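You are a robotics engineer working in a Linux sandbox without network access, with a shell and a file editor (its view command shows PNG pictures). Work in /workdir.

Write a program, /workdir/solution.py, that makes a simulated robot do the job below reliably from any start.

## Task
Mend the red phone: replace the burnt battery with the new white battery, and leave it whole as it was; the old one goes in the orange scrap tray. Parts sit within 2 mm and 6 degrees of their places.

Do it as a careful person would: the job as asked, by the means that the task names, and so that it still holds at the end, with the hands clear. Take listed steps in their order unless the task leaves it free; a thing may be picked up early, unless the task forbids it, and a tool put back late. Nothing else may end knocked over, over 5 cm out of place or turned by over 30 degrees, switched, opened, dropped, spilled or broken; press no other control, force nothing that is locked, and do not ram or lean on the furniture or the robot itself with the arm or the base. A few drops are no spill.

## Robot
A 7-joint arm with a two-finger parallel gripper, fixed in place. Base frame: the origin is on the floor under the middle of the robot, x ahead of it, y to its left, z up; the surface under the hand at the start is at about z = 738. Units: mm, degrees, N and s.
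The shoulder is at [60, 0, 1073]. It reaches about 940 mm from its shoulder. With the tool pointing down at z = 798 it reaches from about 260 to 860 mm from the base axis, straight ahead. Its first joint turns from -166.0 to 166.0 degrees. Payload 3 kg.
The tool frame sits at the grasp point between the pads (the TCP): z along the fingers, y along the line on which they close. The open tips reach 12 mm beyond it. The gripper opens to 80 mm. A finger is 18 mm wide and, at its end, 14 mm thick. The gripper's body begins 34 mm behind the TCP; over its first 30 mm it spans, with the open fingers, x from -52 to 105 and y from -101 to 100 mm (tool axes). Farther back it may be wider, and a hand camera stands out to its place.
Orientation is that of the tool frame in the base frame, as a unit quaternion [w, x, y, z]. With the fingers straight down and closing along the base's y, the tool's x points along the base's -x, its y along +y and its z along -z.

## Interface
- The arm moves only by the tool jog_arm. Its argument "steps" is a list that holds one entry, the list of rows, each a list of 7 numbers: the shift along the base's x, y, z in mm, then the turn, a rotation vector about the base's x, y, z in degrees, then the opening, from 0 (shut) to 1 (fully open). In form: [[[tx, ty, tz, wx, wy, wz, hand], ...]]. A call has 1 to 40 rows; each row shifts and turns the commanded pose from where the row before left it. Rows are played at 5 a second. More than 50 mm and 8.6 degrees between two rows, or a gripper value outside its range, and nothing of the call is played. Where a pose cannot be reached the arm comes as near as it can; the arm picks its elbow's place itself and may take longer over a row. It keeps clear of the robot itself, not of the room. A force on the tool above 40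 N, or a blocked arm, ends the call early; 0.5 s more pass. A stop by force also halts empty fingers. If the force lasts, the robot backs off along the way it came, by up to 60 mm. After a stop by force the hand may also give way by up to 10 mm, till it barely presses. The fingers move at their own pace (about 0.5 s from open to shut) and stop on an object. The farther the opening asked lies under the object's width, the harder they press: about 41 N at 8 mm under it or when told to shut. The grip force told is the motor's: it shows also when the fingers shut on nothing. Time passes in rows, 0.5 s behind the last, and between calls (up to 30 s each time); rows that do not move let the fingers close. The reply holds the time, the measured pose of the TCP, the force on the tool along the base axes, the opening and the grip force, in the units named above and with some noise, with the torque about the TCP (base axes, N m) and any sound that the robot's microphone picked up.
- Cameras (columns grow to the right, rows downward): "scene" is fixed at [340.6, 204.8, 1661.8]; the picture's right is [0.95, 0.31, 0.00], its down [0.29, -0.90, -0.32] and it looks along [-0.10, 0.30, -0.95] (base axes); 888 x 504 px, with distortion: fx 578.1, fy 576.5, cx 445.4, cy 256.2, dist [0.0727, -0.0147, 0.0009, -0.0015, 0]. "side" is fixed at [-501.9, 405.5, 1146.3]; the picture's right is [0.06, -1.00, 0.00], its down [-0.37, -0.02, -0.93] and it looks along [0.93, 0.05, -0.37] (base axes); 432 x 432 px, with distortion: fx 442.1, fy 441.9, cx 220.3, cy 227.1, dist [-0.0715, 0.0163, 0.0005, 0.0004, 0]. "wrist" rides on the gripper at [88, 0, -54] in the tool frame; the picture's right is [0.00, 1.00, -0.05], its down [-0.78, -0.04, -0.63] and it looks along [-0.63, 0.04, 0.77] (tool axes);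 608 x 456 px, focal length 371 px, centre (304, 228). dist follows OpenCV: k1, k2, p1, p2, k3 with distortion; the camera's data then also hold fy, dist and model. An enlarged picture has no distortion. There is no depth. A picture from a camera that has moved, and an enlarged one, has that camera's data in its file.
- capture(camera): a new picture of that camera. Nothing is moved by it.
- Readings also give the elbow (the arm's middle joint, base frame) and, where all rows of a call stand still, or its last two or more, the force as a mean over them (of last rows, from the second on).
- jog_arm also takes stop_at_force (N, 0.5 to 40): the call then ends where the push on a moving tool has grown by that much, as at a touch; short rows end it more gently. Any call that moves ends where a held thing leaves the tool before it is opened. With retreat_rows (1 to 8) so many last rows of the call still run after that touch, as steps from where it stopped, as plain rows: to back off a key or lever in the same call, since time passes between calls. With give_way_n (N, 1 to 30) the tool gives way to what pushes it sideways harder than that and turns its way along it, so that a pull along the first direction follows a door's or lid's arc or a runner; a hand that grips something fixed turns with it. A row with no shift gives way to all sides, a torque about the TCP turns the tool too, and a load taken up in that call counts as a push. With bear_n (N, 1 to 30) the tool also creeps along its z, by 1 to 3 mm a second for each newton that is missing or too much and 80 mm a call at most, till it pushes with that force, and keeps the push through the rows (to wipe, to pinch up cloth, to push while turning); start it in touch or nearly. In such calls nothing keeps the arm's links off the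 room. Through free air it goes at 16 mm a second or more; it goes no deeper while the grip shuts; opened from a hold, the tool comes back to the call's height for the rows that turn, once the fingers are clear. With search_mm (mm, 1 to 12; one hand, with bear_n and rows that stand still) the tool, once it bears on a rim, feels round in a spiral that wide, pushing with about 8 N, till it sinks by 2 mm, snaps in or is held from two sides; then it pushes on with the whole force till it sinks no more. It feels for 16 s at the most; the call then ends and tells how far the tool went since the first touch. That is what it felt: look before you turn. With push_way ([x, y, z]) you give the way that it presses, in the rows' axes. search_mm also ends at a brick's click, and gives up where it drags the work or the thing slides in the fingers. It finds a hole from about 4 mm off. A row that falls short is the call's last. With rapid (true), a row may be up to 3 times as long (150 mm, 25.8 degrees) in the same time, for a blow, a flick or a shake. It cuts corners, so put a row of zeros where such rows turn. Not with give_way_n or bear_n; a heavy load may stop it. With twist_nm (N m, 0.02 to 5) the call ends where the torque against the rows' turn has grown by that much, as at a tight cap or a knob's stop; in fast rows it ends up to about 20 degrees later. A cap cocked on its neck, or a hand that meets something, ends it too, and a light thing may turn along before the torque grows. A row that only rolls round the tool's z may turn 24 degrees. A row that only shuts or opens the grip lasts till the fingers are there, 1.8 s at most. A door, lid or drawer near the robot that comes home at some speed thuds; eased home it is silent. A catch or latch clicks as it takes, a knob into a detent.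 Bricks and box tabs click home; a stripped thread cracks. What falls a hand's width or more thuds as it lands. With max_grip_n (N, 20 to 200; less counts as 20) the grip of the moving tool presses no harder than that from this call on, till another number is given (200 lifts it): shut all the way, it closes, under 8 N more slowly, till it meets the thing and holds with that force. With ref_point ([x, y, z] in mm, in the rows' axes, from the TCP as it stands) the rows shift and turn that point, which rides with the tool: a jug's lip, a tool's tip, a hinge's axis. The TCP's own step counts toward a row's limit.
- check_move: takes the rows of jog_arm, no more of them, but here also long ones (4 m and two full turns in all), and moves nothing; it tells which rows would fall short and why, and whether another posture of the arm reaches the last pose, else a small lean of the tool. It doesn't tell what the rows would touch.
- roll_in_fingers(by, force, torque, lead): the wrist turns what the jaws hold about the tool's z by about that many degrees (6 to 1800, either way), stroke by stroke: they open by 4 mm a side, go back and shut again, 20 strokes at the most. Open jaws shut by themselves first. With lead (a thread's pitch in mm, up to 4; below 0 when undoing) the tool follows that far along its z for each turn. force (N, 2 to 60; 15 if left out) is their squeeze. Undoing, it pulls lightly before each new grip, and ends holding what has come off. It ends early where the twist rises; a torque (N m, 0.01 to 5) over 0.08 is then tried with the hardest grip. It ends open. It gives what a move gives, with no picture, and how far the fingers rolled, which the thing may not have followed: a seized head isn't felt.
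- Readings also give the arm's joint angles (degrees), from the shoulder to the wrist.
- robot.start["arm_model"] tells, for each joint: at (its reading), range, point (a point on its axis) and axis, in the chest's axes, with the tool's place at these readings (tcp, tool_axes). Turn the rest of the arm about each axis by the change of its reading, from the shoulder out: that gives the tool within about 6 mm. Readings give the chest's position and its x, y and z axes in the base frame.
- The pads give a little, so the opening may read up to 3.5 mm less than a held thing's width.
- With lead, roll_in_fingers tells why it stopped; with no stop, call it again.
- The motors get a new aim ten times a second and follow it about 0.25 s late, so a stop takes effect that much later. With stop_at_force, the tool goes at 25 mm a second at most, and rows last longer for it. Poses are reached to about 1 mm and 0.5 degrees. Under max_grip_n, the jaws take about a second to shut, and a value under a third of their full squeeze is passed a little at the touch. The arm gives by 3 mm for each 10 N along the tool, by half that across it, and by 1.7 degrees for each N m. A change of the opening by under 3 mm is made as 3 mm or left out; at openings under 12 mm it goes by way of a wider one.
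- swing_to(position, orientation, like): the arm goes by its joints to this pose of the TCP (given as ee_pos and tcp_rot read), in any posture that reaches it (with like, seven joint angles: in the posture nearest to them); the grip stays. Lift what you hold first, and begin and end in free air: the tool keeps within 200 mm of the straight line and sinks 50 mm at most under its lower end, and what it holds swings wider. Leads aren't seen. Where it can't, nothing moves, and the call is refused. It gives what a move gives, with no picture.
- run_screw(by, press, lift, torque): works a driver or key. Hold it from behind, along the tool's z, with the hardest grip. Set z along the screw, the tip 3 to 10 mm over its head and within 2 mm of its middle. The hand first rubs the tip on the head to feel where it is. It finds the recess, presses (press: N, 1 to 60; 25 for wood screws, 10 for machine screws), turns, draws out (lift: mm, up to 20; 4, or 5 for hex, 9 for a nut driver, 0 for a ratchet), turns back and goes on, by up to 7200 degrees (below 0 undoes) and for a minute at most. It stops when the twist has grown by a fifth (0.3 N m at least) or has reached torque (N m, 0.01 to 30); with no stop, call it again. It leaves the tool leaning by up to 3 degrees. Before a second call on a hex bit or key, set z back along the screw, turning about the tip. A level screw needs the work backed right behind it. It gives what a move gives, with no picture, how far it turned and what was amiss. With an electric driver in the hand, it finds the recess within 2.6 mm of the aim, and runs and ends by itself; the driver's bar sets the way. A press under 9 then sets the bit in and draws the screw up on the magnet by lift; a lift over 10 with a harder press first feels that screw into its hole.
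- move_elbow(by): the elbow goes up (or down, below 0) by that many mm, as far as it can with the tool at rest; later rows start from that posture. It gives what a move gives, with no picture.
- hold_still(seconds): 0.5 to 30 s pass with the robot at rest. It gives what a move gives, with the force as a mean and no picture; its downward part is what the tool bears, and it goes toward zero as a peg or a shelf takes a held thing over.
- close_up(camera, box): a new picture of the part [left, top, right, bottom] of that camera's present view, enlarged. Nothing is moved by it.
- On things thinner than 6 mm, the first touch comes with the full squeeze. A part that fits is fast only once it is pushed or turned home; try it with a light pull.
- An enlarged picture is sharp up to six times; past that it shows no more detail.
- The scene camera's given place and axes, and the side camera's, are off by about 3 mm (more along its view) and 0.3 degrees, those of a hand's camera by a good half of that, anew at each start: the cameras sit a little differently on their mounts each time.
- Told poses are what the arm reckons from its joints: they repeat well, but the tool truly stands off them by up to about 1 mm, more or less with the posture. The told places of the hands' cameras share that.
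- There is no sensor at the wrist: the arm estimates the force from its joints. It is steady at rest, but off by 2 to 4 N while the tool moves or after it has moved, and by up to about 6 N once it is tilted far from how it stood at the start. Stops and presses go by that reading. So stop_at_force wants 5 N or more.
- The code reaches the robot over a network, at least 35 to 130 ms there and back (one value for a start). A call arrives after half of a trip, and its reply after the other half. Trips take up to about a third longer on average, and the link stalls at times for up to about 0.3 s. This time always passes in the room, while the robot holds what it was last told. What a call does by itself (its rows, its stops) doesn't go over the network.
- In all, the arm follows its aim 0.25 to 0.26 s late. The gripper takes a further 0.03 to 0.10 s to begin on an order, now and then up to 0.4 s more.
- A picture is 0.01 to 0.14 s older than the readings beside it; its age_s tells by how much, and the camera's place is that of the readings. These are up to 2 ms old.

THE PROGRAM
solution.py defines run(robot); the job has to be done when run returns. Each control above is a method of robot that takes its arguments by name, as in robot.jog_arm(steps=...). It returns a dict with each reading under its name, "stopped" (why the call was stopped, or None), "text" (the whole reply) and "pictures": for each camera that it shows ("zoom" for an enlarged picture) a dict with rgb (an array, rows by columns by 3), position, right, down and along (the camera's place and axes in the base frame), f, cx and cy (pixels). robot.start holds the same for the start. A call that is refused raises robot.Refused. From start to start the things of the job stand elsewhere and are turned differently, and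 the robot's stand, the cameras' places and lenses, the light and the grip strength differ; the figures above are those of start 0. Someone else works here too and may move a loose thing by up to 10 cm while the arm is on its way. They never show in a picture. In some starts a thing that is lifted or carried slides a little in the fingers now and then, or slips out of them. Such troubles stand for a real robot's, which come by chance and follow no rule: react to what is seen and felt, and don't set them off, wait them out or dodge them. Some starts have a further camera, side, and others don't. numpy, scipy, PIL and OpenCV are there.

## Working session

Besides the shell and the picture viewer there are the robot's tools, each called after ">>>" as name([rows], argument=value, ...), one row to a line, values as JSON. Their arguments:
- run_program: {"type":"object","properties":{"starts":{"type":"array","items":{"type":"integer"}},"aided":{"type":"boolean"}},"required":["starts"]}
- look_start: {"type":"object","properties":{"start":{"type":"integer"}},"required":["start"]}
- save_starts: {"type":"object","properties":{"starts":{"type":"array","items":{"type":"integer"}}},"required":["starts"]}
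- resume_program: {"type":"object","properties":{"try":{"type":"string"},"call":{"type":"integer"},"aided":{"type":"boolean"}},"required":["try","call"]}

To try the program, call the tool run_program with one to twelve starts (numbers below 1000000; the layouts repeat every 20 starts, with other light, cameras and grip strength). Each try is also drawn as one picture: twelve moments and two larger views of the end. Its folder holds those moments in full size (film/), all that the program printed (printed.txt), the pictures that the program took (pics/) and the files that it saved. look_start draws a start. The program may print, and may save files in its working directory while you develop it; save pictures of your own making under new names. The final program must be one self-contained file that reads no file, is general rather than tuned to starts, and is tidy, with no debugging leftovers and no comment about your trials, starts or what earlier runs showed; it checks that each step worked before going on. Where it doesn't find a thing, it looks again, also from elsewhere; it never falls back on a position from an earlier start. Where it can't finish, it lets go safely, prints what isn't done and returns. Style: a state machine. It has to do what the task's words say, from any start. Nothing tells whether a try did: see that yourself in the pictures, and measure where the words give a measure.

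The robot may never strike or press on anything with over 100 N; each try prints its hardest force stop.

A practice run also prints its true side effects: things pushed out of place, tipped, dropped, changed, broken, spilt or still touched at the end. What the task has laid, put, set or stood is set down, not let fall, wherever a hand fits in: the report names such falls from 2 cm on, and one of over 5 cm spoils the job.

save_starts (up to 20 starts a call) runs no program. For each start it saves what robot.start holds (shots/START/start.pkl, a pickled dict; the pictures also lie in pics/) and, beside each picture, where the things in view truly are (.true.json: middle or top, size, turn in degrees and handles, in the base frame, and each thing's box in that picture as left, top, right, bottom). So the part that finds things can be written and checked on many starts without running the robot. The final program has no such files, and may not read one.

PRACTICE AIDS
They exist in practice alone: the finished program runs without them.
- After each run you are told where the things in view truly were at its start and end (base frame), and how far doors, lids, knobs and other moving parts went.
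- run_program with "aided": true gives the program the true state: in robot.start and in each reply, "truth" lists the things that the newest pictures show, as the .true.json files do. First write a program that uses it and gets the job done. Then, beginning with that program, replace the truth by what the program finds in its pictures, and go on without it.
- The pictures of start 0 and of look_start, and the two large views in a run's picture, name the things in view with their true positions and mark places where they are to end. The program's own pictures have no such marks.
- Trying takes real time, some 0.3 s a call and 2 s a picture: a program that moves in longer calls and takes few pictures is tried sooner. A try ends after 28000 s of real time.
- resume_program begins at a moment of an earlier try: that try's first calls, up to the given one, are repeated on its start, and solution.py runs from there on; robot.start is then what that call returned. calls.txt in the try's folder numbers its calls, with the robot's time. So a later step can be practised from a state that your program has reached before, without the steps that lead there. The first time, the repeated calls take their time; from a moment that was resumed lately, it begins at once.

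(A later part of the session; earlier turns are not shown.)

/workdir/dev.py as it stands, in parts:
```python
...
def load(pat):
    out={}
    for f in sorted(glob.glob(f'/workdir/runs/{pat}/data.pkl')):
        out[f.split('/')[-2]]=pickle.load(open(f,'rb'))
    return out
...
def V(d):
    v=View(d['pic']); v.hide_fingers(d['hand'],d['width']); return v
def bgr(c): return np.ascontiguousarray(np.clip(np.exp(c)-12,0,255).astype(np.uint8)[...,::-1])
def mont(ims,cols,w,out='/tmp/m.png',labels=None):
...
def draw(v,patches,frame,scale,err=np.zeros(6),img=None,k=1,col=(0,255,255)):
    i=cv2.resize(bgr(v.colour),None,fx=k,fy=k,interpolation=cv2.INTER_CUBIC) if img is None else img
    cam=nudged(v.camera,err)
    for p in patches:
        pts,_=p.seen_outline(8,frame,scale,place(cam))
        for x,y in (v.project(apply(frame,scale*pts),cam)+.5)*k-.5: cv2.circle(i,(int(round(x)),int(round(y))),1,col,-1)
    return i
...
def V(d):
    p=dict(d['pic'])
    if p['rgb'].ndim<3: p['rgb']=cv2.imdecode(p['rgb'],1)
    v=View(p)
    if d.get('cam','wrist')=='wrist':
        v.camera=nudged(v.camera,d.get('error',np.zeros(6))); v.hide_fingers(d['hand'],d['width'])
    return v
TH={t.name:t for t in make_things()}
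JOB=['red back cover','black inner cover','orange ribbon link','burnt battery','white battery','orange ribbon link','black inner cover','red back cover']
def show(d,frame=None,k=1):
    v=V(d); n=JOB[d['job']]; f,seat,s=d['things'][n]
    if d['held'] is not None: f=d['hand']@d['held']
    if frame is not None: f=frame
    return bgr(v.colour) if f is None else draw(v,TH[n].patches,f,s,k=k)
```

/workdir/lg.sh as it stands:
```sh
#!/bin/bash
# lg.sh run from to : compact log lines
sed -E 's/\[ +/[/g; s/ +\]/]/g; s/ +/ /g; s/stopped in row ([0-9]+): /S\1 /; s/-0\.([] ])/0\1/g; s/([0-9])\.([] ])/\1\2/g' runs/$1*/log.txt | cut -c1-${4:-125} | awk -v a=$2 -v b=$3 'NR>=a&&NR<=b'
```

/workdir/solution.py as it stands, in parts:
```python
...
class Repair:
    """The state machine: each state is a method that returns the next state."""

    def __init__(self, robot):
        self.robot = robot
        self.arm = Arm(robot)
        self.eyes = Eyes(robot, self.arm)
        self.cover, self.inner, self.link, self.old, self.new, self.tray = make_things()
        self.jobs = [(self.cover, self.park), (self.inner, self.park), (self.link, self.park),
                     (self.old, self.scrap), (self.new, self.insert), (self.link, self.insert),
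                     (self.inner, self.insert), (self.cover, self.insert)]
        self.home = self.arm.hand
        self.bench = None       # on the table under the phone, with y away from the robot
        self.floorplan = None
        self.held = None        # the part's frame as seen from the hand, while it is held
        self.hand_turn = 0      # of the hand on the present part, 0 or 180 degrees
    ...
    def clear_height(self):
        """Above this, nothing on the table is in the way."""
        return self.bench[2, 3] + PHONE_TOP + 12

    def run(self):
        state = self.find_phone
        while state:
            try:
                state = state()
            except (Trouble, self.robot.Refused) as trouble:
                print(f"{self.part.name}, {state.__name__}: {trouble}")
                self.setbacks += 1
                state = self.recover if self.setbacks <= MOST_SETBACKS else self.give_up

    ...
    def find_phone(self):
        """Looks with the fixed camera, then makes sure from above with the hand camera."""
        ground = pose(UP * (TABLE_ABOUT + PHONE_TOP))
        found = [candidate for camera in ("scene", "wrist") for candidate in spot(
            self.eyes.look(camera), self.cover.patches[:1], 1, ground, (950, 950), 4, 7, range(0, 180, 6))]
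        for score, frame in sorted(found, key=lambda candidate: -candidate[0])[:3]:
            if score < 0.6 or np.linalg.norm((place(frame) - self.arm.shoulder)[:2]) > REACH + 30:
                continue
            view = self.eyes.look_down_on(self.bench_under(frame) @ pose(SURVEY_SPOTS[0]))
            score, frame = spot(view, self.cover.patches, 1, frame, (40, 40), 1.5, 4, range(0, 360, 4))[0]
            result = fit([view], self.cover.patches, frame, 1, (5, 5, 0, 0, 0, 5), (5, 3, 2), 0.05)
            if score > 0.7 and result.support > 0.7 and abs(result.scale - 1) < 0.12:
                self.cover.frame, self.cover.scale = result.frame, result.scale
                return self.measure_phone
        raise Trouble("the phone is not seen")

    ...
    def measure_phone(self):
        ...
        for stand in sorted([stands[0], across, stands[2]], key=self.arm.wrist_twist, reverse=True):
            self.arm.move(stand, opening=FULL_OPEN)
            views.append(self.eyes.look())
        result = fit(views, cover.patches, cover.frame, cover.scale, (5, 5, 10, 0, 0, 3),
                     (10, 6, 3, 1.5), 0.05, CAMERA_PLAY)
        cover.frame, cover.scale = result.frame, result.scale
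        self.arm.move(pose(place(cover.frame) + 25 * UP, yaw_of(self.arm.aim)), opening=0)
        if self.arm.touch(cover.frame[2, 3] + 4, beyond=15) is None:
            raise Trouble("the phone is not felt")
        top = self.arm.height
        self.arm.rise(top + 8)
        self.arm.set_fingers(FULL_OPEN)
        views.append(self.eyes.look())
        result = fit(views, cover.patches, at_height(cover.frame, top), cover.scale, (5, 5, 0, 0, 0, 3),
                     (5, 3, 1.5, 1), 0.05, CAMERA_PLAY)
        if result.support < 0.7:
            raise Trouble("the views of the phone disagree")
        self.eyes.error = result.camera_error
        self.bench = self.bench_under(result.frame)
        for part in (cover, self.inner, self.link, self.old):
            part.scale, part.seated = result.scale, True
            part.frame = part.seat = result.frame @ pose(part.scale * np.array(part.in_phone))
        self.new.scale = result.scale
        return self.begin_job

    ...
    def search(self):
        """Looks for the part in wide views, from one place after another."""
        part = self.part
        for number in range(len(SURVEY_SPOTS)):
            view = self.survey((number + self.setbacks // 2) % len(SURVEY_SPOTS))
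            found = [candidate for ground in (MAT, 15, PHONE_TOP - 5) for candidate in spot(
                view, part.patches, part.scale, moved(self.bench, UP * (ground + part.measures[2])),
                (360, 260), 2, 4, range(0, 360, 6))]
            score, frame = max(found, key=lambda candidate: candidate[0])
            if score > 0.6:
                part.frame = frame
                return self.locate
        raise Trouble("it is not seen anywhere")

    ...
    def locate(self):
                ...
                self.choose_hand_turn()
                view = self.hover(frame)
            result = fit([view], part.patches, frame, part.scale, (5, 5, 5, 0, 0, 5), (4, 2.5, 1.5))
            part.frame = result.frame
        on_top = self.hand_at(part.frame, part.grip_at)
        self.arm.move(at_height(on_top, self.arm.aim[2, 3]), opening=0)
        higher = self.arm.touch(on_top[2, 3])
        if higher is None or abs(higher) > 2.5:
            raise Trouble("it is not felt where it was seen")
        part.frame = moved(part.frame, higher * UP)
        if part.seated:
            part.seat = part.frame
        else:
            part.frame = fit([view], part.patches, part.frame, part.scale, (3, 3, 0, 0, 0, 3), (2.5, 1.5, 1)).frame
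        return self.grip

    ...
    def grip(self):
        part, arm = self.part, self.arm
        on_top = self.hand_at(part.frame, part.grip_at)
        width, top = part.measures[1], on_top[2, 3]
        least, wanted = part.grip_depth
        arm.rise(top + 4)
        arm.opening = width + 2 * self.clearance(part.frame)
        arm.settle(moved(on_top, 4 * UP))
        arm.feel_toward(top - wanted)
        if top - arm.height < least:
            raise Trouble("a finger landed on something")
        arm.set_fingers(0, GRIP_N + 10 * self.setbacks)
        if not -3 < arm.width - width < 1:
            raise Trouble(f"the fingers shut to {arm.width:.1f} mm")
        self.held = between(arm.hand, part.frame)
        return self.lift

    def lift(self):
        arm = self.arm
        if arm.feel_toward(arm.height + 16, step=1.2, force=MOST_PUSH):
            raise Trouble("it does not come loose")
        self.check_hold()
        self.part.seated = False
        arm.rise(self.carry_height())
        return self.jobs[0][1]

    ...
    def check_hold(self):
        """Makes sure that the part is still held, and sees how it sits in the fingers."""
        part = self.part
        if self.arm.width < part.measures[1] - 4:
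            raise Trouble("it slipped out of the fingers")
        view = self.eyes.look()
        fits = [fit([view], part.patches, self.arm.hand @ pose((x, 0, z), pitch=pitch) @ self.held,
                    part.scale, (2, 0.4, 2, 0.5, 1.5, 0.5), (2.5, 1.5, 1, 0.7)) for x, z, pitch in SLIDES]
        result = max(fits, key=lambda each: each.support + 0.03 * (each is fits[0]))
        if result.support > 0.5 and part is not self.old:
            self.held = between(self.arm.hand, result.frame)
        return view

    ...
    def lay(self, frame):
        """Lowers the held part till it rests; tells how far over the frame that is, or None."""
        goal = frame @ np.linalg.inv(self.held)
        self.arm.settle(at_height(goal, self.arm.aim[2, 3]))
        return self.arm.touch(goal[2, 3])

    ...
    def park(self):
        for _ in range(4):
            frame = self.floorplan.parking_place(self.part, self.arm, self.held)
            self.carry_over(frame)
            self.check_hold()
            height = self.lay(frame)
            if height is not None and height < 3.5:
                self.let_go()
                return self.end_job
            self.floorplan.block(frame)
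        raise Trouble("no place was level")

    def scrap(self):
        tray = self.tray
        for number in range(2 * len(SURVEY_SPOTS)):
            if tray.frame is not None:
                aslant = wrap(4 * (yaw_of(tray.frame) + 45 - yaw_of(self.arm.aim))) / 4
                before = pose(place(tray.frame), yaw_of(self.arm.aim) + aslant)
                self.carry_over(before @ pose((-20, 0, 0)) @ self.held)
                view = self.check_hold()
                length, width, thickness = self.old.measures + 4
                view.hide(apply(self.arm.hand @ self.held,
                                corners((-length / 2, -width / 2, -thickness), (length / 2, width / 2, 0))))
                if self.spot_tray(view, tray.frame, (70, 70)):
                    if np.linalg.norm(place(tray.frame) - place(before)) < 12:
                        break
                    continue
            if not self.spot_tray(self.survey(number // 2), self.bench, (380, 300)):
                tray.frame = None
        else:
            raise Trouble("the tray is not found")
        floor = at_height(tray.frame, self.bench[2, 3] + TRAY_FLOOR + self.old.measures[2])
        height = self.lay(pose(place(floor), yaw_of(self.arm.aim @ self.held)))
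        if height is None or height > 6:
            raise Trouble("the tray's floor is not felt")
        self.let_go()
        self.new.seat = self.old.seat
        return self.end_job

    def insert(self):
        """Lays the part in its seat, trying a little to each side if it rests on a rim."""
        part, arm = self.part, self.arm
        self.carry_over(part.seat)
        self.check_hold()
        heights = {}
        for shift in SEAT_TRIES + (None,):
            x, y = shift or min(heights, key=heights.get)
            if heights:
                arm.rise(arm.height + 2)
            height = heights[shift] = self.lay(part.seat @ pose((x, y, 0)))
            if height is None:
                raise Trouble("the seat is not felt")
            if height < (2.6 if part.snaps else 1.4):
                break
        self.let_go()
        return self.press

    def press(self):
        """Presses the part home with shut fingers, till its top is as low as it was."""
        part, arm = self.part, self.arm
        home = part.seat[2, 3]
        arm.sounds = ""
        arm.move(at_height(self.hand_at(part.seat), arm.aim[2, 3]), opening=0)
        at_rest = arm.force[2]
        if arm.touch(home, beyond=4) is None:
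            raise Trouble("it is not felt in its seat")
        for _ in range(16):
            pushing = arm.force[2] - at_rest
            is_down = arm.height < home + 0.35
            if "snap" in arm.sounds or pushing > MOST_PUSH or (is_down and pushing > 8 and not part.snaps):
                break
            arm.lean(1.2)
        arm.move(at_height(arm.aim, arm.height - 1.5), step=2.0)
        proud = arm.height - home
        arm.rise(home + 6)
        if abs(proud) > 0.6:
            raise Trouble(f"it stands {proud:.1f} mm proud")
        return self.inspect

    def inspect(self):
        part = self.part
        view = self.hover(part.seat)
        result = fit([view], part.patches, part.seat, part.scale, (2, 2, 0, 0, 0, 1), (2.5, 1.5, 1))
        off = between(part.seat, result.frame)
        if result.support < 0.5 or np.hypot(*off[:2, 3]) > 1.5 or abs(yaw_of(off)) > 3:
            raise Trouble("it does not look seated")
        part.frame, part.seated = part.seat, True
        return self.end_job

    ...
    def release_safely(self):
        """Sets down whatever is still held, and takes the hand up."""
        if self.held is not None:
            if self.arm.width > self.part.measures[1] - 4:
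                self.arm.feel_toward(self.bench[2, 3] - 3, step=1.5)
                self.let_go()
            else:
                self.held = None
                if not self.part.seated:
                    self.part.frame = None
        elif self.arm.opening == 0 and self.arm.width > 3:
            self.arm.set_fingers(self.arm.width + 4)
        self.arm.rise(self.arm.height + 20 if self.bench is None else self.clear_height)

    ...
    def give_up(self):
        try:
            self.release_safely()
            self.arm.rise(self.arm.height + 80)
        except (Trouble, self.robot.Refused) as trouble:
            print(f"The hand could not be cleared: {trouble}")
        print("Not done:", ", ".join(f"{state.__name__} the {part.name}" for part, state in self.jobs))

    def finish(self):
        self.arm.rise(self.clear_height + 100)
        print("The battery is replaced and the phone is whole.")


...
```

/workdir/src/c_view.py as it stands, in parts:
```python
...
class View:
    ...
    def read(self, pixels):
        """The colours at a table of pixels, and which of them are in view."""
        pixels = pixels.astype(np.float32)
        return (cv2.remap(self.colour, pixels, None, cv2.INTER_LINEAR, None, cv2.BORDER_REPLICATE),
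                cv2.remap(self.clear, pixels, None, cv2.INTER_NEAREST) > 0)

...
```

View /tmp/m.png

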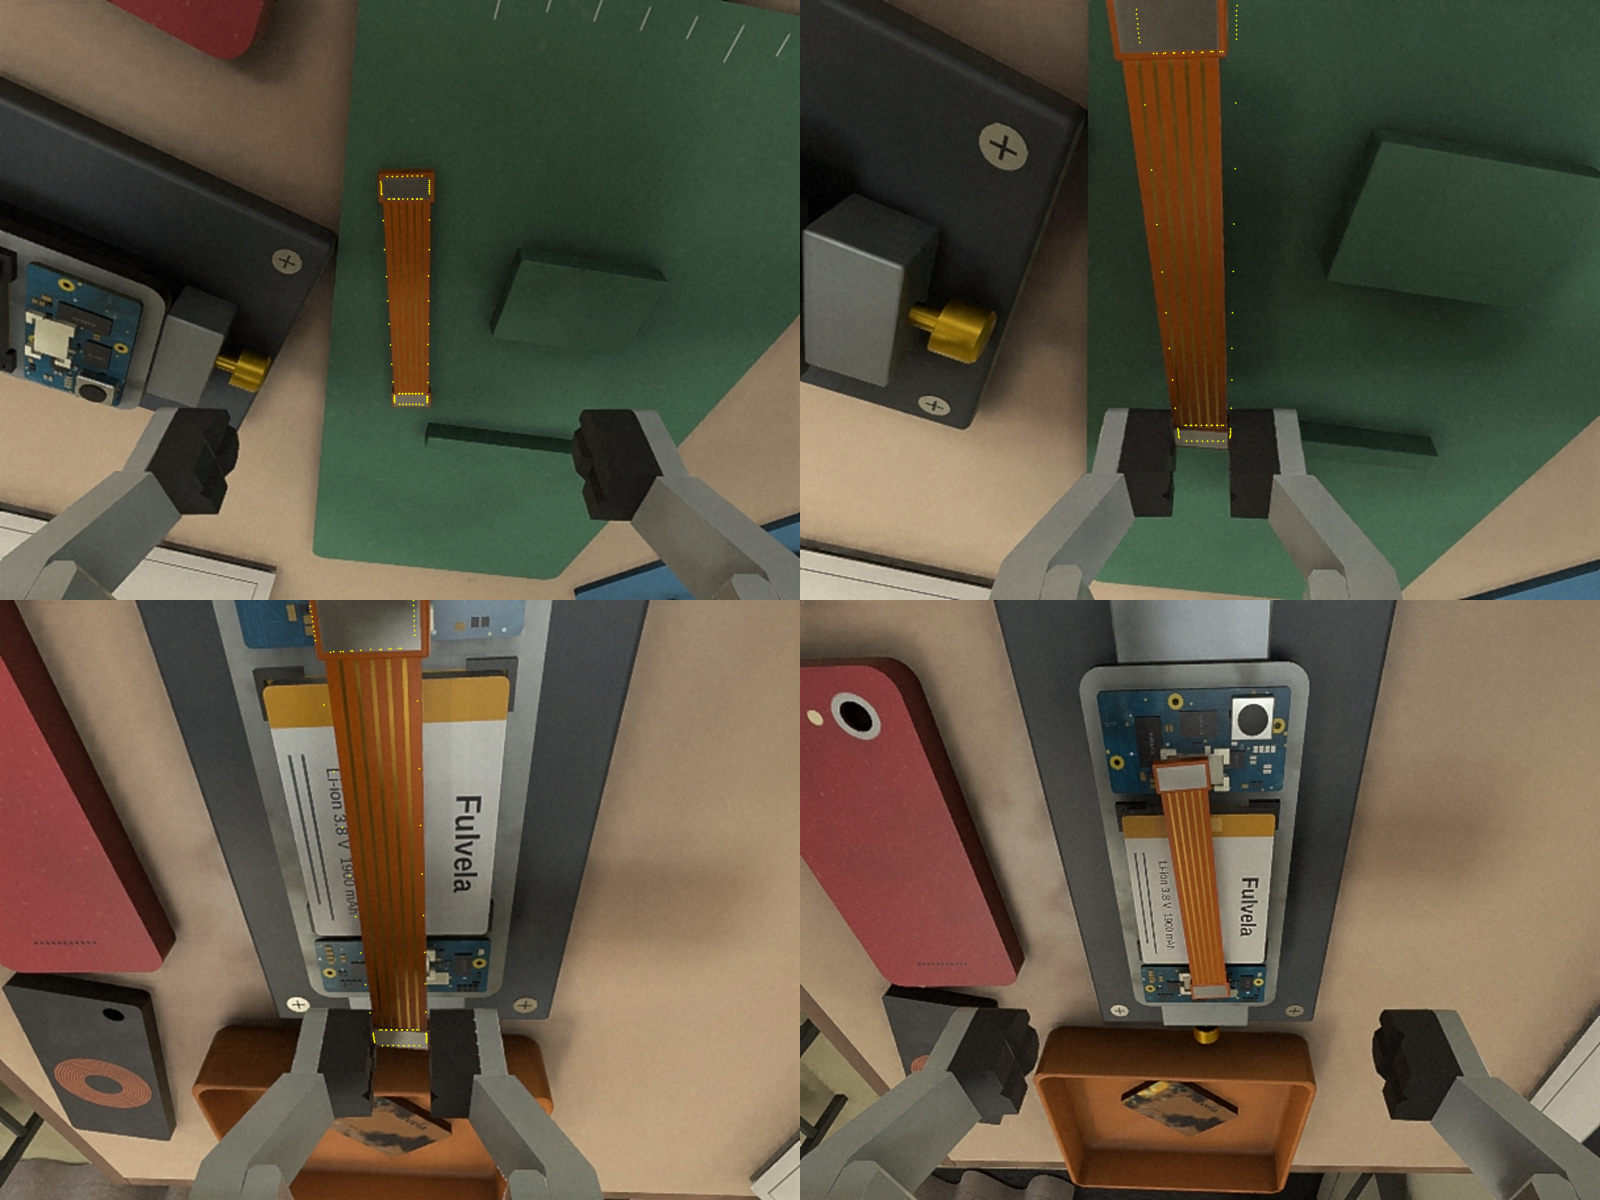

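>>> save_starts(starts=[56])

```text
shots/56: start.pkl, pics/000_scene.true.json, pics/000_wrist.true.json, pics/000_side.true.json
```

```bash
cd /workdir && cat > /tmp/a.py <<'E'
from dev import *
for s in list(range(20))+[56]:
    d=pickle.load(open(f'shots/{s}/start.pkl','rb'))
    print(s,np.array(d['ee_pos']),np.array(d['joint angles']),np.array(d['chest position']))
print(d['arm_model']); print(d['tcp_rot'],d['elbow'])
E
python3 -c "exec(open('/tmp/a.py').read())"; grep "joint angles" runs/023_start56/log.txt; python3 -c "
from dev import *
mont([cv2.imread('runs/023_start56/film.png')],1,1200)"
```

```text
0 [  74.8  493.9 1026.4] [ 70.6  -6.4  17.4 132.7   2.3  53.4  86.5] [  -0.1    0.2 1072.9]
1 [-146.6  377.1 1094. ] [ 53.8 -41.   55.2 135.7  34.3  73.8  90.3] [  -0.1   -0.1 1073. ]
2 [ 459.2  157.  1007. ] [ 20.6 -15.6   0.8 145.9   0.3  49.6  21.2] [   0.2    0.1 1073. ]
3 [ 378.3  319.6 1070.7] [ 45.  -16.4   0.1 136.6   0.1  59.8  45.1] [   0.     0.1 1073.1]
4 [ 71.6 417.2 998.1] [ 70.7 -17.5  17.8 148.4   7.   48.6  83.1] [   0.1   -0.  1072.9]
5 [ 416.3  248.8 1093.5] [ 34.1 -20.6   0.8 137.1   0.2  63.5  34.7] [   0.1   -0.1 1073. ]
6 [ 415.   159.6 1040.3] [ 23.1 -25.9   1.  149.9   0.5  56.   23.8] [  -0.1   -0.  1073. ]
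7 [ 482.7  209.7 1057.9] [ 26.4 -12.    0.  134.1   0.   57.9  26.4] [   0.    -0.  1072.8]
8 [ -92.8  475.7 1061.5] [ 55.3 -12.   50.4 128.5  10.7  59.6  99.7] [   0.1    0.1 1073.1]
9 [ 264.8  314.9 1004.8] [ 56.2 -25.3   0.7 155.1   0.6  50.2  56.7] [  -0.1   -0.1 1073. ]
10 [ 428.1  229.1 1017.1] [ 31.8 -15.7   0.1 144.4   0.   51.3  31.9] [  -0.    -0.1 1073. ]
11 [ 382.9  167.8 1048.4] [ 25.7 -31.5   1.7 153.    1.1  58.5  26.6] [   0.   -0. 1073.]
12 [ 235.1  329.6 1042.6] [ 60.9 -29.2   1.1 152.1   0.6  57.1  61.5] [   0.    -0.1 1073. ]
13 [ -73.7  403.9 1027.9] [ 83.  -19.8  24.8 144.7  10.1  53.9 100.3] [  -0.    -0.2 1073. ]
14 [ 117.7  468.9 1001.4] [ 76.1  -7.6   6.8 138.4   1.2  49.2  82.1] [   0.1    0.2 1073.2]
15 [ 398.5  393.1 1037.6] [ 48.6  -2.8   0.6 127.    0.   55.8  49.3] [   0.2   -0.  1072.9]
16 [276.5 378.8 996.9] [ 59.4 -13.3   0.9 145.3   0.3  48.   60. ] [   0.     0.1 1073. ]
17 [  98.6  376.7 1002.4] [ 76.6 -24.7   7.8 154.7   4.2  49.8  80.8] [  -0.2   -0.1 1072.9]
18 [ 377.7  379.7 1060.7] [ 50.   -8.2   0.1 129.6   0.   58.6  50. ] [  -0.1    0.1 1073. ]
19 [ 196.3  472.5 1008. ] [ 72.5  -5.    1.4 134.3   0.1  50.6  73.7] [  -0.    0. 1073.]
56 [-103.9  358.6 1032.7] [ 51.6 -46.5  58.  146.8  41.4  68.6  81.6] [  -0.     0.1 1073.1]
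{'at': [51.65, -46.46, 57.98, 146.77, 41.35, 68.56, 81.62], 'range': [[-164.0, 164.0], [-99.0, 99.0], [-164.0, 164.0], [6.0, 174.0], [-164.0, 164.0], [-33.0, 179.0], [-209.0, 119.0]], 'point': [[60.0, 0.0, 0.0], [60.0, 0.0, 0.0], [-82.1, -179.6, 217.7], [-118.3, -112.6, 249.4], [-116.6, 271.4, 166.7], [-116.6, 271.4, 166.7], [-103.8, 358.4, 59.7]], 'axis': [[0.0, 0.0, 1.0], [-0.7842, 0.6205, 0.0], [-0.4498, -0.5684, 0.6889], [-0.7783, -0.129, -0.6146], [0.1361, 0.9208, -0.3656], [-0.9892, 0.1464, 0.0005], [-0.0005, 0.0, -1.0]], 'slides': [False, False, False, False, False, False, False], 'tcp': [-103.8, 358.4, -40.3], 'tool_axes': [[-1.0, 0.0008, 0.0005], [0.0008, 1.0, 0.0], [-0.0005, 0.0, -1.0]]}
[0.0, 0.0, 1.0, 0.0] [-118.1, -113.1, 1322.0]
joint angles: [24.3, -78.3, 63.5, 144.0, 64.7, 97.1, 50.7]
joint angles: [16.5, -90.0, 59.8, 141.2, 68.5, 110.3, 46.5]
joint angles: [16.5, -90.0, 59.8, 141.2, 68.5, 110.3, 46.5]
joint angles: [16.5, -90.0, 59.8, 141.2, 68.5, 110.3, 46.5]
joint angles: [16.5, -90.0, 59.8, 141.2, 68.5, 110.3, 46.5]
joint angles: [16.5, -90.0, 59.8, 141.2, 68.5, 110.3, 46.5]
joint angles: [16.5, -90.0, 59.8, 141.2, 68.5, 110.3, 46.5]
joint angles: [16.5, -90.0, 59.8, 141.2, 68.5, 110.3, 46.5]
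joint angles: [16.5, -90.0, 59.8, 141.2, 68.5, 110.3, 46.5]
```

View /tmp/m.png

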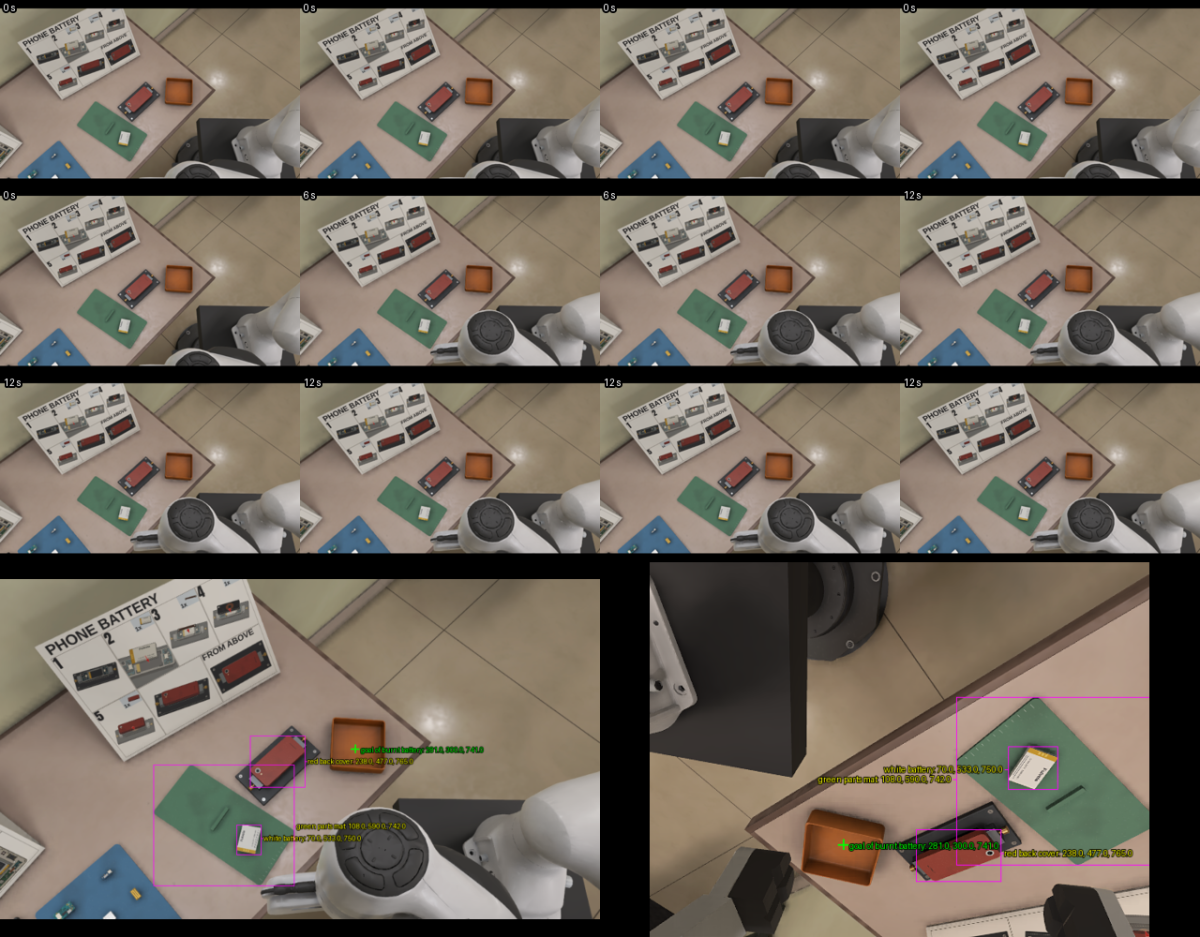

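```bash
cd /workdir
for s in 51; do for n in $(grep -n "^TROUBLE" runs/023_start$s/log.txt | cut -d: -f1); do echo == $s; ./lg.sh 023_start$s $((n-7)) $((n+13)) 105 | grep -v spot; done; done; s=58; n=$(grep -n -m1 "^TROUBLE" runs/023_start$s/log.txt | cut -d: -f1); echo == 58;  ./lg.sh 023_start$s $((n-5)) $((n+16)) 105 | grep -v spot; s=57; n=$(grep -n -m1 "^TROUBLE" runs/023_start$s/log.txt | cut -d: -f1); echo == 57;  ./lg.sh 023_start$s $((n-14)) $((n)) 105| grep -v spot; for f in runs/023*/log.txt; do echo $f $(awk '/^[a-z]/{if(s~/^insert/)printf "%d ",c; s=$0;c=0;next}{c++}' $f); done
```

```text
== 51
 68 131.7 [40.7 -0.1 37.2][0.2 0 -0.1] F [-0.7 -0.4 1.2] w 38.1 0.0 
 69 136.2 [41.1 0 -3.1][0.2 -0.1 -0.2] F [-1.4 -1.4 3.6] w 0.0 23.7 S19 the force on the tool changed by 
 70 137.4 [41.1 0.2 -3.2][0.2 -0.1 -0.2] F [-1.6 -2.4 7.2] w 0.0 23.6 
grip orange ribbon link
 71 138.6 [41.3 0.4 0.7][0.2 -0.1 -0.2] F [-0.1 -2.6 1] w 0.0 23.9 
 72 140.1 [41.3 0.4 0.7][0.2 -0.1 -0.2] F [0 -2.4 1.1] w 14.0 0.0 
 73 142.3 [41.1 0.5 -3.3][0.2 -0.1 -0.2] F [0.7 -1.9 3] w 14.0 0.0 S8 the force on the tool changed by as
TROUBLE a finger landed on something
recover orange ribbon link
 74 143.8 [41.2 0 12.5][0.2 -0.1 -0.2] F [-0.1 -0.8 -1.4] w 14.0 0.1 
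begin_job orange ribbon link
 75 145.0 [41.4 -0.2 22.6][0.2 -0.1 -0.2] F [0.8 -0.7 0.7] w 14.0 0.0 
 76 149.0 [-2.8 -46.7 285.4][91 21 -3.9] F [-1.9 0.3 2.1] w 14.0 0.1 
 77 PIC 17 wrist T[3.4 0.4 -3.9][-0.4 0 0] tilt 0
 fit [176.3 5 -5.3][75.2 0 0] s 0.954 sup 0.84 view 1.00 
locate orange ribbon link
 78 153.3 [3.4 -0.2 36.9][0 0.3 0] F [-0.4 -0.2 1.1] w 80.1 0.0 
 79 PIC 18 wrist T[3.4 0.4 -3.9][-0.4 0 0] tilt 0
 80 154.9 [41.6 -0.2 37.1][0.2 0 0.3] F [-0.6 -1.4 1.1] w 38.1 0.0 
 81 159.7 [41.1 0 -3.2][0.2 -0.1 0.2] F [0.5 -1.1 2.4] w 0.0 30.5 S21 the force on the tool changed by as
== 51
 196 361.8 [4.6 120.2 15][89.7 0 -0.3] F [-0.4 -0.3 2.1] w 79.8 0.2 
 197 PIC 34 wrist T[-84.2 119 -25.9][-97.4 0 0] tilt 0
TROUBLE it is not where it was
recover black inner cover
begin_job black inner cover
search black inner cover
 198 363.7 [4.3 120.1 21.5][89.6 0 -0.1] F [0.9 1.1 1.3] w 79.8 0.0 
 199 366.4 [-3.8 -46.9 285.4][91.1 20.8 -4.2] F [-1.5 0.1 1.6] w 79.8 0.0 
 200 PIC 35 wrist T[-84.2 119 -25.9][-97.4 0 0] tilt 0
locate black inner cover
 201 371.8 [-84.3 115.7 17.6][84 0 -0.1] F [-0.6 -0.8 1.2] w 79.8 0.1 
 202 PIC 36 wrist T[-84.2 119 -25.9][-97.4 0 0] tilt 0
== 58
lift black inner cover
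 208 368.9 [16.9 124.5 -17.2][89.8 0.1 -0.1] F [0.4 0.3 -0.1] w 48.3 28.7 
 209 PIC 33 wrist T[16.6 125.2 -11.7][-90.3 0 0] tilt 0
 held [0 0.1 6.5] [-179.8 0.3 0] 
 210 371.3 [16.8 124.6 14.1][89.9 0.2 -0.2] F [0.5 0 0.8] w 32.6 0.1 S5 the held thing left the tool; the
TROUBLE S5 the held thing left the tool; the commanded pose is now the measured one
recover black inner cover
begin_job black inner cover
search black inner cover
 211 372.5 [16.7 123.9 22.9][89.9 0.2 -0.2] F [1.4 0.2 0.5] w 0.0 28.9 
 212 375.2 [-12.8 -47.4 291.1][89.2 18.1 1] F [0.5 0.5 -0.1] w 0.0 28.4 
 213 PIC 34 wrist T[15.8 125.9 -27.7][-87.3 0 0] tilt 0
locate black inner cover
 214 380.8 [13.7 119.6 18.5][89.8 0.1 -0.1] F [1.5 0.3 0.4] w 79.9 0.0 
 215 PIC 35 wrist T[15.8 125.9 -27.7][-87.3 0 0] tilt 0
== 57
lift burnt battery
 100 185.1 [2.6 -0.4 7.3][179.9 0 0] F [0.7 -0.7 -2] w 38.5 29.7 
 101 PIC 21 wrist T[2.3 0.5 11.6][-0.3 0 0] tilt 0
 held [0.2 0 4.2] [-179.9 0 0] 
 102 186.7 [2.9 -0.5 12.7][179.9 0 0] F [1.2 0.9 -2.2] w 38.5 29.6 
scrap burnt battery
 103 189.0 [197.3 -8.7 13.1][-144.7 0 -0.1] F [1.2 0.7 -0.9] w 38.5 30.0 
 104 PIC 22 wrist T[197.6 -8.5 17.6][35.7 0 0] tilt 0
 held [0.2 0 4.2] [-179.9 0 0] 
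 fit [182.2 -23.6 -5.5][80.3 0 0] s 1.012 sup 0.61 view 0.75 inhand [20.9 3.5 -18.6][-134.9 0.1 -0.1]
 105 190.6 [182.5 -23.9 12.6][-144.9 0 0.1] F [1.1 0.7 -1.2] w 38.5 29.7 
 106 191.8 [182.2 -23.2 12.6][-144.9 0 0.1] F [0.6 0.4 -1.2] w 38.5 30.0 
 107 194.4 [182 -23.1 -24.8][-144.9 -0.1 0.1] F [1.5 0.4 0.7] w 0.0 22.8 S12 the held thing left the tool
TROUBLE S12 the held thing left the tool; the commanded pose is now the measured one
runs/023_start50/log.txt 9 9 9 9
runs/023_start51/log.txt 9 13 9 9
runs/023_start52/log.txt 9 9 9 9
runs/023_start53/log.txt 9 9 9 9
runs/023_start54/log.txt 10 9 12 9
runs/023_start55/log.txt 9 9 9 9
runs/023_start56/log.txt
runs/023_start57/log.txt
runs/023_start58/log.txt 14 10 10 9
runs/023_start59/log.txt 9 58
runs/023_start62/log.txt 9 9 73 14
runs/023_start69/log.txt 9 11 9 11
```

```bash
cd /workdir && ./lg.sh 023_start62 1 600 100 | awk '/^inspect orange/{f=1} f' | grep -v spot | awk '/^grip black/{g=1} /^inspect black/{g=0} g' | awk '/^insert/{i=1} /^press/{i=0} !i||/PIC|held|S[0-9]|^ins/' | sed 's/the force on.*//'; cat > /tmp/a.py <<'E'
from dev import *
D=load('023_start62')['023_start62']
ims=[show(d,k=2) for d in D if d['job']==6 and d['state'] in('lift','insert')]
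mont(ims,2,700)
E
python3 -c "exec(open('/tmp/a.py').read())"
```

```text
grip black inner cover
 189 343.6 [165.5 12.8 -22.1][164.4 0 -0.2] F [1.5 -0.2 -1.4] w 0.0 26.5 
 190 345.2 [165.5 12.8 -22][164.4 0 -0.2] F [1.6 -0.2 -1.4] w 55.7 0.2 
 191 348.9 [165.9 13 -31.8][164.4 0 -0.2] F [0.3 -0.4 -0.8] w 55.7 0.0 
 192 350.6 [166 13 -31.7][164.4 0.1 -0.2] F [0.3 -0.4 -0.8] w 46.3 33.1 
lift black inner cover
 193 354.0 [165.7 12.6 -15.7][164.4 0 -0.2] F [1.4 0.8 -0.6] w 46.3 33.2 
 194 PIC 33 wrist T[165.9 12.8 -9.9][-15.2 0 0] tilt 0
 held [-0.3 0 5.9] [-179.7 -0.1 -0.2] 
 195 356.5 [165.4 12.3 13.9][164.4 0 -0.2] F [2.3 0.7 -1.7] w 46.3 33.1 
insert black inner cover
 197 PIC 34 wrist T[-0.1 0.3 20.1][-0.2 0 0] tilt 0
 held [-0.3 -0.1 6.1] [-179.7 0 -0.2] 
 199 363.1 [-0.1 0.2 -4.2][179.5 -0.2 -0.3] F [0 1.6 0.3] w 46.3 32.8 S8 
 203 368.0 [0.3 0 -2.8][179.5 -0.2 -0.2] F [0.1 2.4 -0.9] w 46.3 32.5 S2 
 205 371.1 [0.2 0.2 -4.2][179.6 -0.2 -0.3] F [0.3 2.2 0.4] w 46.3 32.4 S6 
 210 377.6 [-0.6 0.1 -3.9][179.6 0.3 -0.2] F [-0.5 -0.3 -1] w 46.3 32.9 S5 
 214 382.4 [-0.4 0.6 -3.5][179.6 0.3 -0.2] F [-2.4 0.2 -1.1] w 46.3 32.7 S3 
 222 392.8 [-0.4 -0.4 -4.3][179.6 0.3 -0.2] F [-0.6 1.4 -1.2] w 46.3 32.8 S7 
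 231 403.8 [0.3 0.1 -4.1][179.9 0 0.2] F [-1.9 1.3 -0.8] w 46.3 33.1 S4 
 237 410.9 [-0.4 -0.6 -2.8][180 0 0.2] F [3.2 -1.4 -2.9] w 46.3 33.0 S3 
 239 413.7 [-0.5 -0.4 -4.2][180 0.1 0.1] F [2.4 -1 -1.4] w 46.3 32.6 S5 
 248 425.5 [0.3 -0.6 -4.1][179.6 -0.1 -0.4] F [3.4 3.7 -1.2] w 46.3 32.8 S7 
 255 433.9 [-0.6 0.2 -3.5][179.6 0.2 0.1] F [-1.6 0.4 -1.6] w 46.3 32.5 S3 
 261 441.1 [-0.4 -0.2 -2.8][179.6 0.2 0.1] F [1.3 0 -1] w 46.3 32.8 S3 
 263 443.9 [-0.6 -0.3 -4.3][179.8 0.1 0.1] F [0.7 0.3 -0.1] w 46.3 33.1 S5 
press black inner cover
 268 450.3 [-2.2 -1.8 8.3][-179.9 0.1 0.6] F [0.6 1.1 -0.7] w 0.0 26.0 
 269 452.8 [-1.8 -1.6 0][-179.9 0.1 0.6] F [-0.9 1 0.8] w 0.0 25.7 S10 
 270 454.1 [-1.8 -1.6 -0.1][-179.9 0.2 0.5] F [-2.3 0.4 4.6] w 0.0 25.1 
 271 455.3 [-2.3 -1.6 -0.2][-179.9 0.1 0.4] F [-2.1 -0.4 6.7] w 0.0 26.0 
 272 456.5 [-2.2 -1.5 -0.2][-179.9 0.1 0.2] F [-1.5 1.1 8.5] w 0.0 25.6 
 273 457.7 [-2.2 -1.6 -0.3][-179.9 0.1 0.2] F [-2.5 0.9 10.8] w 0.0 25.6 
 274 458.9 [-2.6 -1.7 -0.4][-179.9 0.1 0.1] F [-1.7 -0.3 12.8] w 0.0 25.5 
 275 460.1 [-2.6 -1.7 -0.4][-179.9 0.1 0.2] F [-4.2 0.2 15.3] w 0.0 25.5 
 276 461.3 [-2.6 -1.7 -0.5][-179.9 0.1 -0.1] F [-1.3 -0.3 16.5] w 0.0 26.1 
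 277 462.5 [-2.3 -1.7 -1.6][-179.9 0.1 0.1] F [-4.8 -2.1 20] w 0.0 25.6 snap 
 278 464.3 [-2.3 -1.8 -1.4][-179.9 0.1 0.2] F [1.4 0 3.9] w 0.0 25.7 
 279 465.5 [-2.8 -3.9 4.2][-179.9 0.1 0.4] F [-0.3 0.4 -0.4] w 0.0 25.7 
```

View /tmp/m.png

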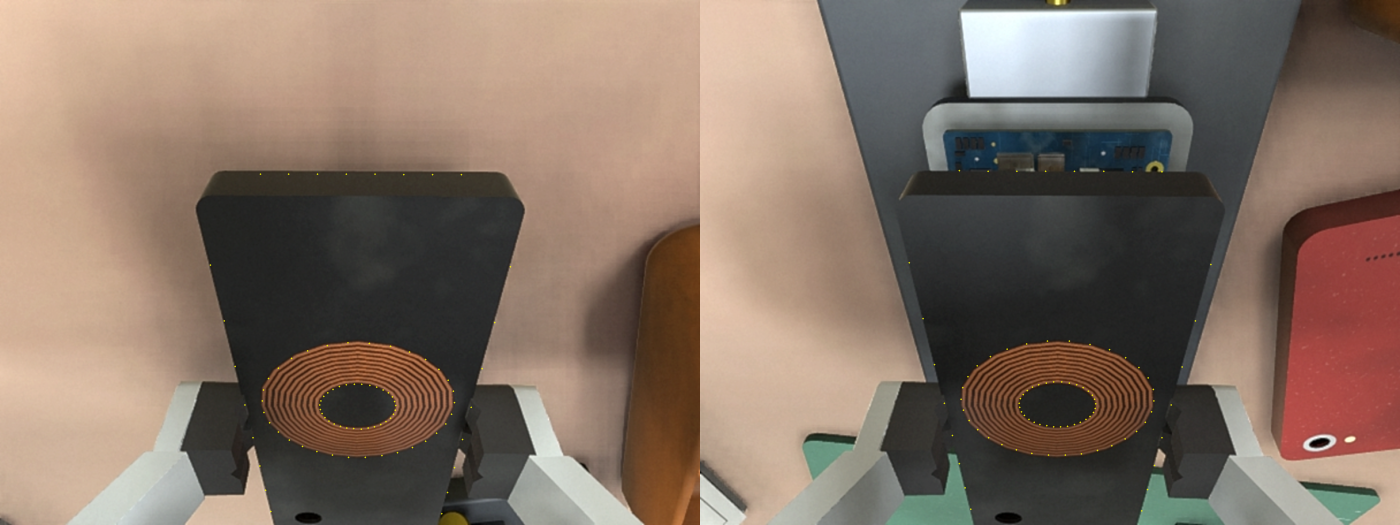

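```bash
cd /workdir && cp -r src src_v1 && cat > src/a_geom.py <<'E'
"""Replaces the burnt battery of the red phone and closes the phone again.

The back cover, the inner cover and the ribbon link are taken off and parked on
free ground.  The burnt battery goes in the scrap tray, the white one in its
place, and the parked parts are pressed home again in the reverse order.

Poses are 4 x 4 matrices in the base frame, in mm.  A part's frame sits in the
middle of its top face, with z up and x along it, away from the phone's lens
end.  The hand's frame sits between the fingertips, with z up along the
fingers, y along their stroke and x away from the hand camera.
"""
from dataclasses import dataclass
from itertools import product

import cv2
import numpy as np
from scipy import ndimage
from scipy.optimize import least_squares, minimize
from scipy.spatial.transform import Rotation

UP = np.array([0.0, 0.0, 1.0])

# The robot
TIP = 12.0                  # the fingertips' reach beyond the TCP
FULL_OPEN = 80.0
FINGER = (18.0, 14.0)       # a fingertip's width and thickness
HAND_BODY = ((-105, -101, 46), (52, 101, 76))
REACH = 790.0               # from the shoulder, level, with the fingers straight down
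WRIST_MIDDLE = -40.0        # about the middle of the last joint's range, degrees
CAMERA_PLAY = (1.5, 1.5, 3.5, 0.2, 0.2, 0.2)    # how far the hand camera's data may be off

# The bench
TABLE_ABOUT = 738.0         # only to begin the search; heights are then seen and felt
PHONE_TOP = 33.5            # over the table, in its holder
MAT = 4.0
TRAY_FLOOR = 4.0

# The way of working
GAP = 4.0                   # between a part and the fingers that go down beside it
GRIP_N = 30
MOST_PUSH = 32.0            # N, to pull a part loose or press it home
MOST_SETBACKS = 10          # with one part
SURVEY_SPOTS = ((-10, -25, 0), (-150, -25, 0), (130, -25, 0), (0, -130, 0))
SEAT_TRIES = ((0, 0), (1.2, 0), (-1.2, 0), (0, 1.2), (0, -1.2), (1, 1), (-1, -1), (1, -1), (-1, 1))
LEANS = ((0, 0), (12, 0), (-12, 0), (0, 16), (0, -16), (26, 0), (-26, 0), (0, 32), (0, -32))
SLIDES = ((0, 0, 0), (0, -2.5, 0), (0, -5, 0), (4, 0, 0), (-4, 0, 0),      # along, up, pitch
          (0, 0, 5), (0, 0, -5), (0, 0, -10))


class Trouble(Exception):
    """A step did not work; the state machine decides how to go on."""


# ---------------------------------------------------------------- geometry

def pose(xyz=(0, 0, 0), yaw=0.0, pitch=0.0, roll=0.0):
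    result = np.eye(4)
    result[:3, :3] = Rotation.from_euler("ZYX", [yaw, pitch, roll], degrees=True).as_matrix()
    result[:3, 3] = xyz
    return result


def angles(frame):
    """Yaw, pitch and roll in degrees."""
    return Rotation.from_matrix(frame[:3, :3]).as_euler("ZYX", degrees=True)


def place(frame):
    return frame[:3, 3].copy()


def yaw_of(frame):
    return float(np.degrees(np.arctan2(frame[1, 0], frame[0, 0])))


def tilt_of(frame):
    return float(np.degrees(np.arccos(np.clip(frame[2, 2], -1, 1))))


def wrap(degrees):
    return (degrees + 180.0) % 360.0 - 180.0


def moved(frame, shift):
    return pose(shift) @ frame


def at_height(frame, z):
    return moved(frame, UP * (z - frame[2, 3]))


def nudged(frame, change):
    """The frame after a shift and a turn (a rotation vector) in its own axes."""
    step = np.eye(4)
    step[:3, :3] = cv2.Rodrigues(np.radians(np.asarray(change[3:6], float)))[0]
    step[:3, 3] = change[:3]
    return frame @ step


def apply(frame, points):
    return np.asarray(points, float) @ frame[:3, :3].T + frame[:3, 3]


def between(first, second):
    """The second frame as seen from the first."""
    return np.linalg.inv(first) @ second


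def apart(first, second):
    """The distance between two frames, seen from above."""
    return float(np.linalg.norm(first[:2, 3] - second[:2, 3]))


def grid(half, step):
    """Points that cover a rectangle of a frame's x-y plane, as rows of y."""
    x, y = np.meshgrid(*(np.arange(-int(h / step), int(h / step) + 1) * step for h in half))
    return np.dstack([x, y, np.zeros_like(x)])


def corners(low, high):
    return np.array(list(product(*zip(low, high))))


TOOL_TO_HAND = pose((0, 0, TIP), pitch=180)
HAND_TO_TOOL = np.linalg.inv(TOOL_TO_HAND)

E
cat > src/b_arm.py <<'E'

# --------------------------------------------------------------------- arm

class Arm:
    """Moves the hand and keeps track of its aim, its readings and sounds."""

    def __init__(self, robot):
        self.robot = robot
        self.reading = robot.start
        self.aim = self.hand
        self.opening = FULL_OPEN
        self.sounds = ""
        first_joint = np.array(robot.start["arm_model"]["point"][0])
        self.shoulder = pose(np.array(robot.start["chest position"])
                             + first_joint @ np.array(robot.start["chest axes"]))

    @property
    def hand(self):
        tool = pose(self.reading["ee_pos"])
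        tool[:3, :3] = Rotation.from_quat(np.roll(self.reading["tcp_rot"], -1)).as_matrix()
        return tool @ TOOL_TO_HAND

    @property
    def height(self):
        return self.hand[2, 3]

    @property
    def width(self):
        return self.reading["gripper_width"]

    @property
    def force(self):
        return np.array(self.reading["force"])

    def note(self, reply):
        self.sounds += " " + str(reply.get("heard") or "")
        if "joint angles" in reply:
            self.reading = reply
        return reply

    def bearing(self, frame):
        x, y, _ = place(frame) - place(self.shoulder)
        return float(np.degrees(np.arctan2(y, x)))

    def wrist_twist(self, frame):
        """About how far the last joint stands from the middle of its range."""
        return wrap(self.bearing(frame) - yaw_of(frame) - WRIST_MIDDLE)

    def _angles(self, frame):
        """The frame's angles, with the yaw wound as the wrist can reach it."""
        result = angles(frame)
        result[0] = self.bearing(frame) - WRIST_MIDDLE - self.wrist_twist(frame)
        return result

    def _line(self, start, goal, step):
        """Hand poses from start to goal, at most step mm apart."""
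        begin, end = self._angles(start), self._angles(goal)
        shift = place(goal) - place(start)
        count = int(max(np.linalg.norm(shift) / step, np.abs(end - begin).sum() / 8.0)) + 1
        return [pose(place(start) + shift * share, *(begin + (end - begin) * share))
                for share in np.arange(1, count + 1) / count]

    def _rows(self, path):
        """The rows that lead along a list of hand poses, and the aim that they end at."""
        tool, rows = self.aim @ HAND_TO_TOOL, []
        for frame in path:
            goal = frame @ HAND_TO_TOOL
            shift = np.round(place(goal) - place(tool), 1)
            turn = Rotation.from_matrix(goal[:3, :3] @ tool[:3, :3].T)
            turn = np.round(turn.as_rotvec(degrees=True), 1)
            tool[:3, :3] = Rotation.from_rotvec(turn, degrees=True).as_matrix() @ tool[:3, :3]
            tool[:3, 3] += shift
            rows.append([*shift.tolist(), *turn.tolist(), float(self.opening / FULL_OPEN)])
        return rows, tool @ TOOL_TO_HAND

    def _follow(self, path, **options):
        """Plays a list of hand poses; tells whether a touch ended it."""
        for first in range(0, len(path), 40):
            rows, end = self._rows(path[first:first + 40])
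            reply = self.note(self.robot.jog_arm(steps=[rows], **options))
            stopped = reply["stopped"] or ""
            if "row's line" in stopped:
                self.aim = at_height(self.aim, self.height)
                return True
            if stopped:
                self.aim = self.hand
                if "stop_at_force" in options and "force" in stopped:
                    return True
                raise Trouble(stopped.split(";")[0])
            if "out of reach" in reply["text"]:
                self.aim = self.hand
                self.note(self.robot.move_elbow(by=200))
                raise Trouble("a pose was out of reach")
            self.aim = end
        return False

    def _take_up_drift(self):
        """In free air: after a touch the robot may have shifted its aim by giving way."""
        error = place(self.hand) - place(self.aim)
        self.aim = moved(self.aim, error - np.clip(error, -0.8, 0.8))

    def move(self, goal, step=30.0, opening=None):
        """Goes to the goal in a straight line and comes to rest."""
        if opening is not None:
            self.opening = opening
        self._follow(self._line(self.aim, goal, step) + [goal] * 2)

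    def travel(self, goal):
        """Goes to a pose high over the table; by the joints if the elbow has strayed."""
        if abs(self.reading["joint angles"][2]) > 35:
            self.rise(goal[2, 3] - 120)
            tool = goal @ HAND_TO_TOOL
            last_joint = self.wrist_twist(goal) + WRIST_MIDDLE
            try:
                self.note(self.robot.swing_to(
                    position=place(tool).tolist(),
                    orientation=np.roll(Rotation.from_matrix(tool[:3, :3]).as_quat(), 1).tolist(),
                    like=[self.bearing(goal), 0, 0, 120, 0, 55, last_joint]))
            except self.robot.Refused:
                self.note(self.robot.move_elbow(by=200))
            self.aim = self.hand
        self.move(goal, step=40.0)

    def settle(self, goal):
        """Goes to the goal and corrects the aim till the measured pose agrees from above."""
        self.move(goal)
        for _ in range(4):
            shift = (place(goal) - place(self.hand)) * (1, 1, 0)
            turn = wrap(yaw_of(goal) - yaw_of(self.hand))
            if np.linalg.norm(shift) <= 0.5 and abs(turn) <= 0.4:
                break
            turn *= abs(turn) > 0.3
            self.move(moved(self.aim, np.clip(0.7 * shift, -1.5, 1.5)) @ pose(yaw=0.7 * turn))

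    def feel_toward(self, z, step=0.7, force=5.0):
        """Goes straight up or down to z; tells whether something held the hand back."""
        path = self._line(self.aim, at_height(self.aim, z), step)
        return self._follow(path, stop_at_force=force)

    def touch(self, expected, beyond=7.0):
        """Goes down till the hand rests; tells how far over the expected height, or None."""
        for _ in range(4):
            near = at_height(self.aim, min(expected + 4, self.aim[2, 3]))
            path = (self._line(self.aim, near, 3.5)
                    + self._line(near, at_height(near, expected - beyond), 0.7))
            if not self._follow(path, stop_at_force=5.0):
                return None
            first = self.height
            self.move(at_height(self.aim, first - 1.6))
            if first - self.height < 0.8:
                break
        return self.height - expected

    def lean(self, depth):
        """Aims that much deeper, giving way to what pushes the hand sideways."""
        self.move(moved(self.aim, np.append(np.clip(0.1 * self.force[:2], -0.5, 0.5), -depth)))

    def rise(self, z):
        into_free_air = z > self.height + 3
        if self.aim[2, 3] < z:
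            self.move(at_height(self.aim, z), step=12.0)
        if into_free_air:
            self._take_up_drift()

    def withdraw(self, opening, z):
        """Opens the fingers and draws them up to z, wider if they catch on something."""
        for wider in (0, 4, 8):
            self.set_fingers(opening + wider)
            still_gripping = self.reading["grip_force"] > 5 and self.width > self.opening
            if not still_gripping and not self.feel_toward(z, step=3.0, force=10.0 + wider):
                self._take_up_drift()
                return
        raise Trouble("the fingers do not come free")

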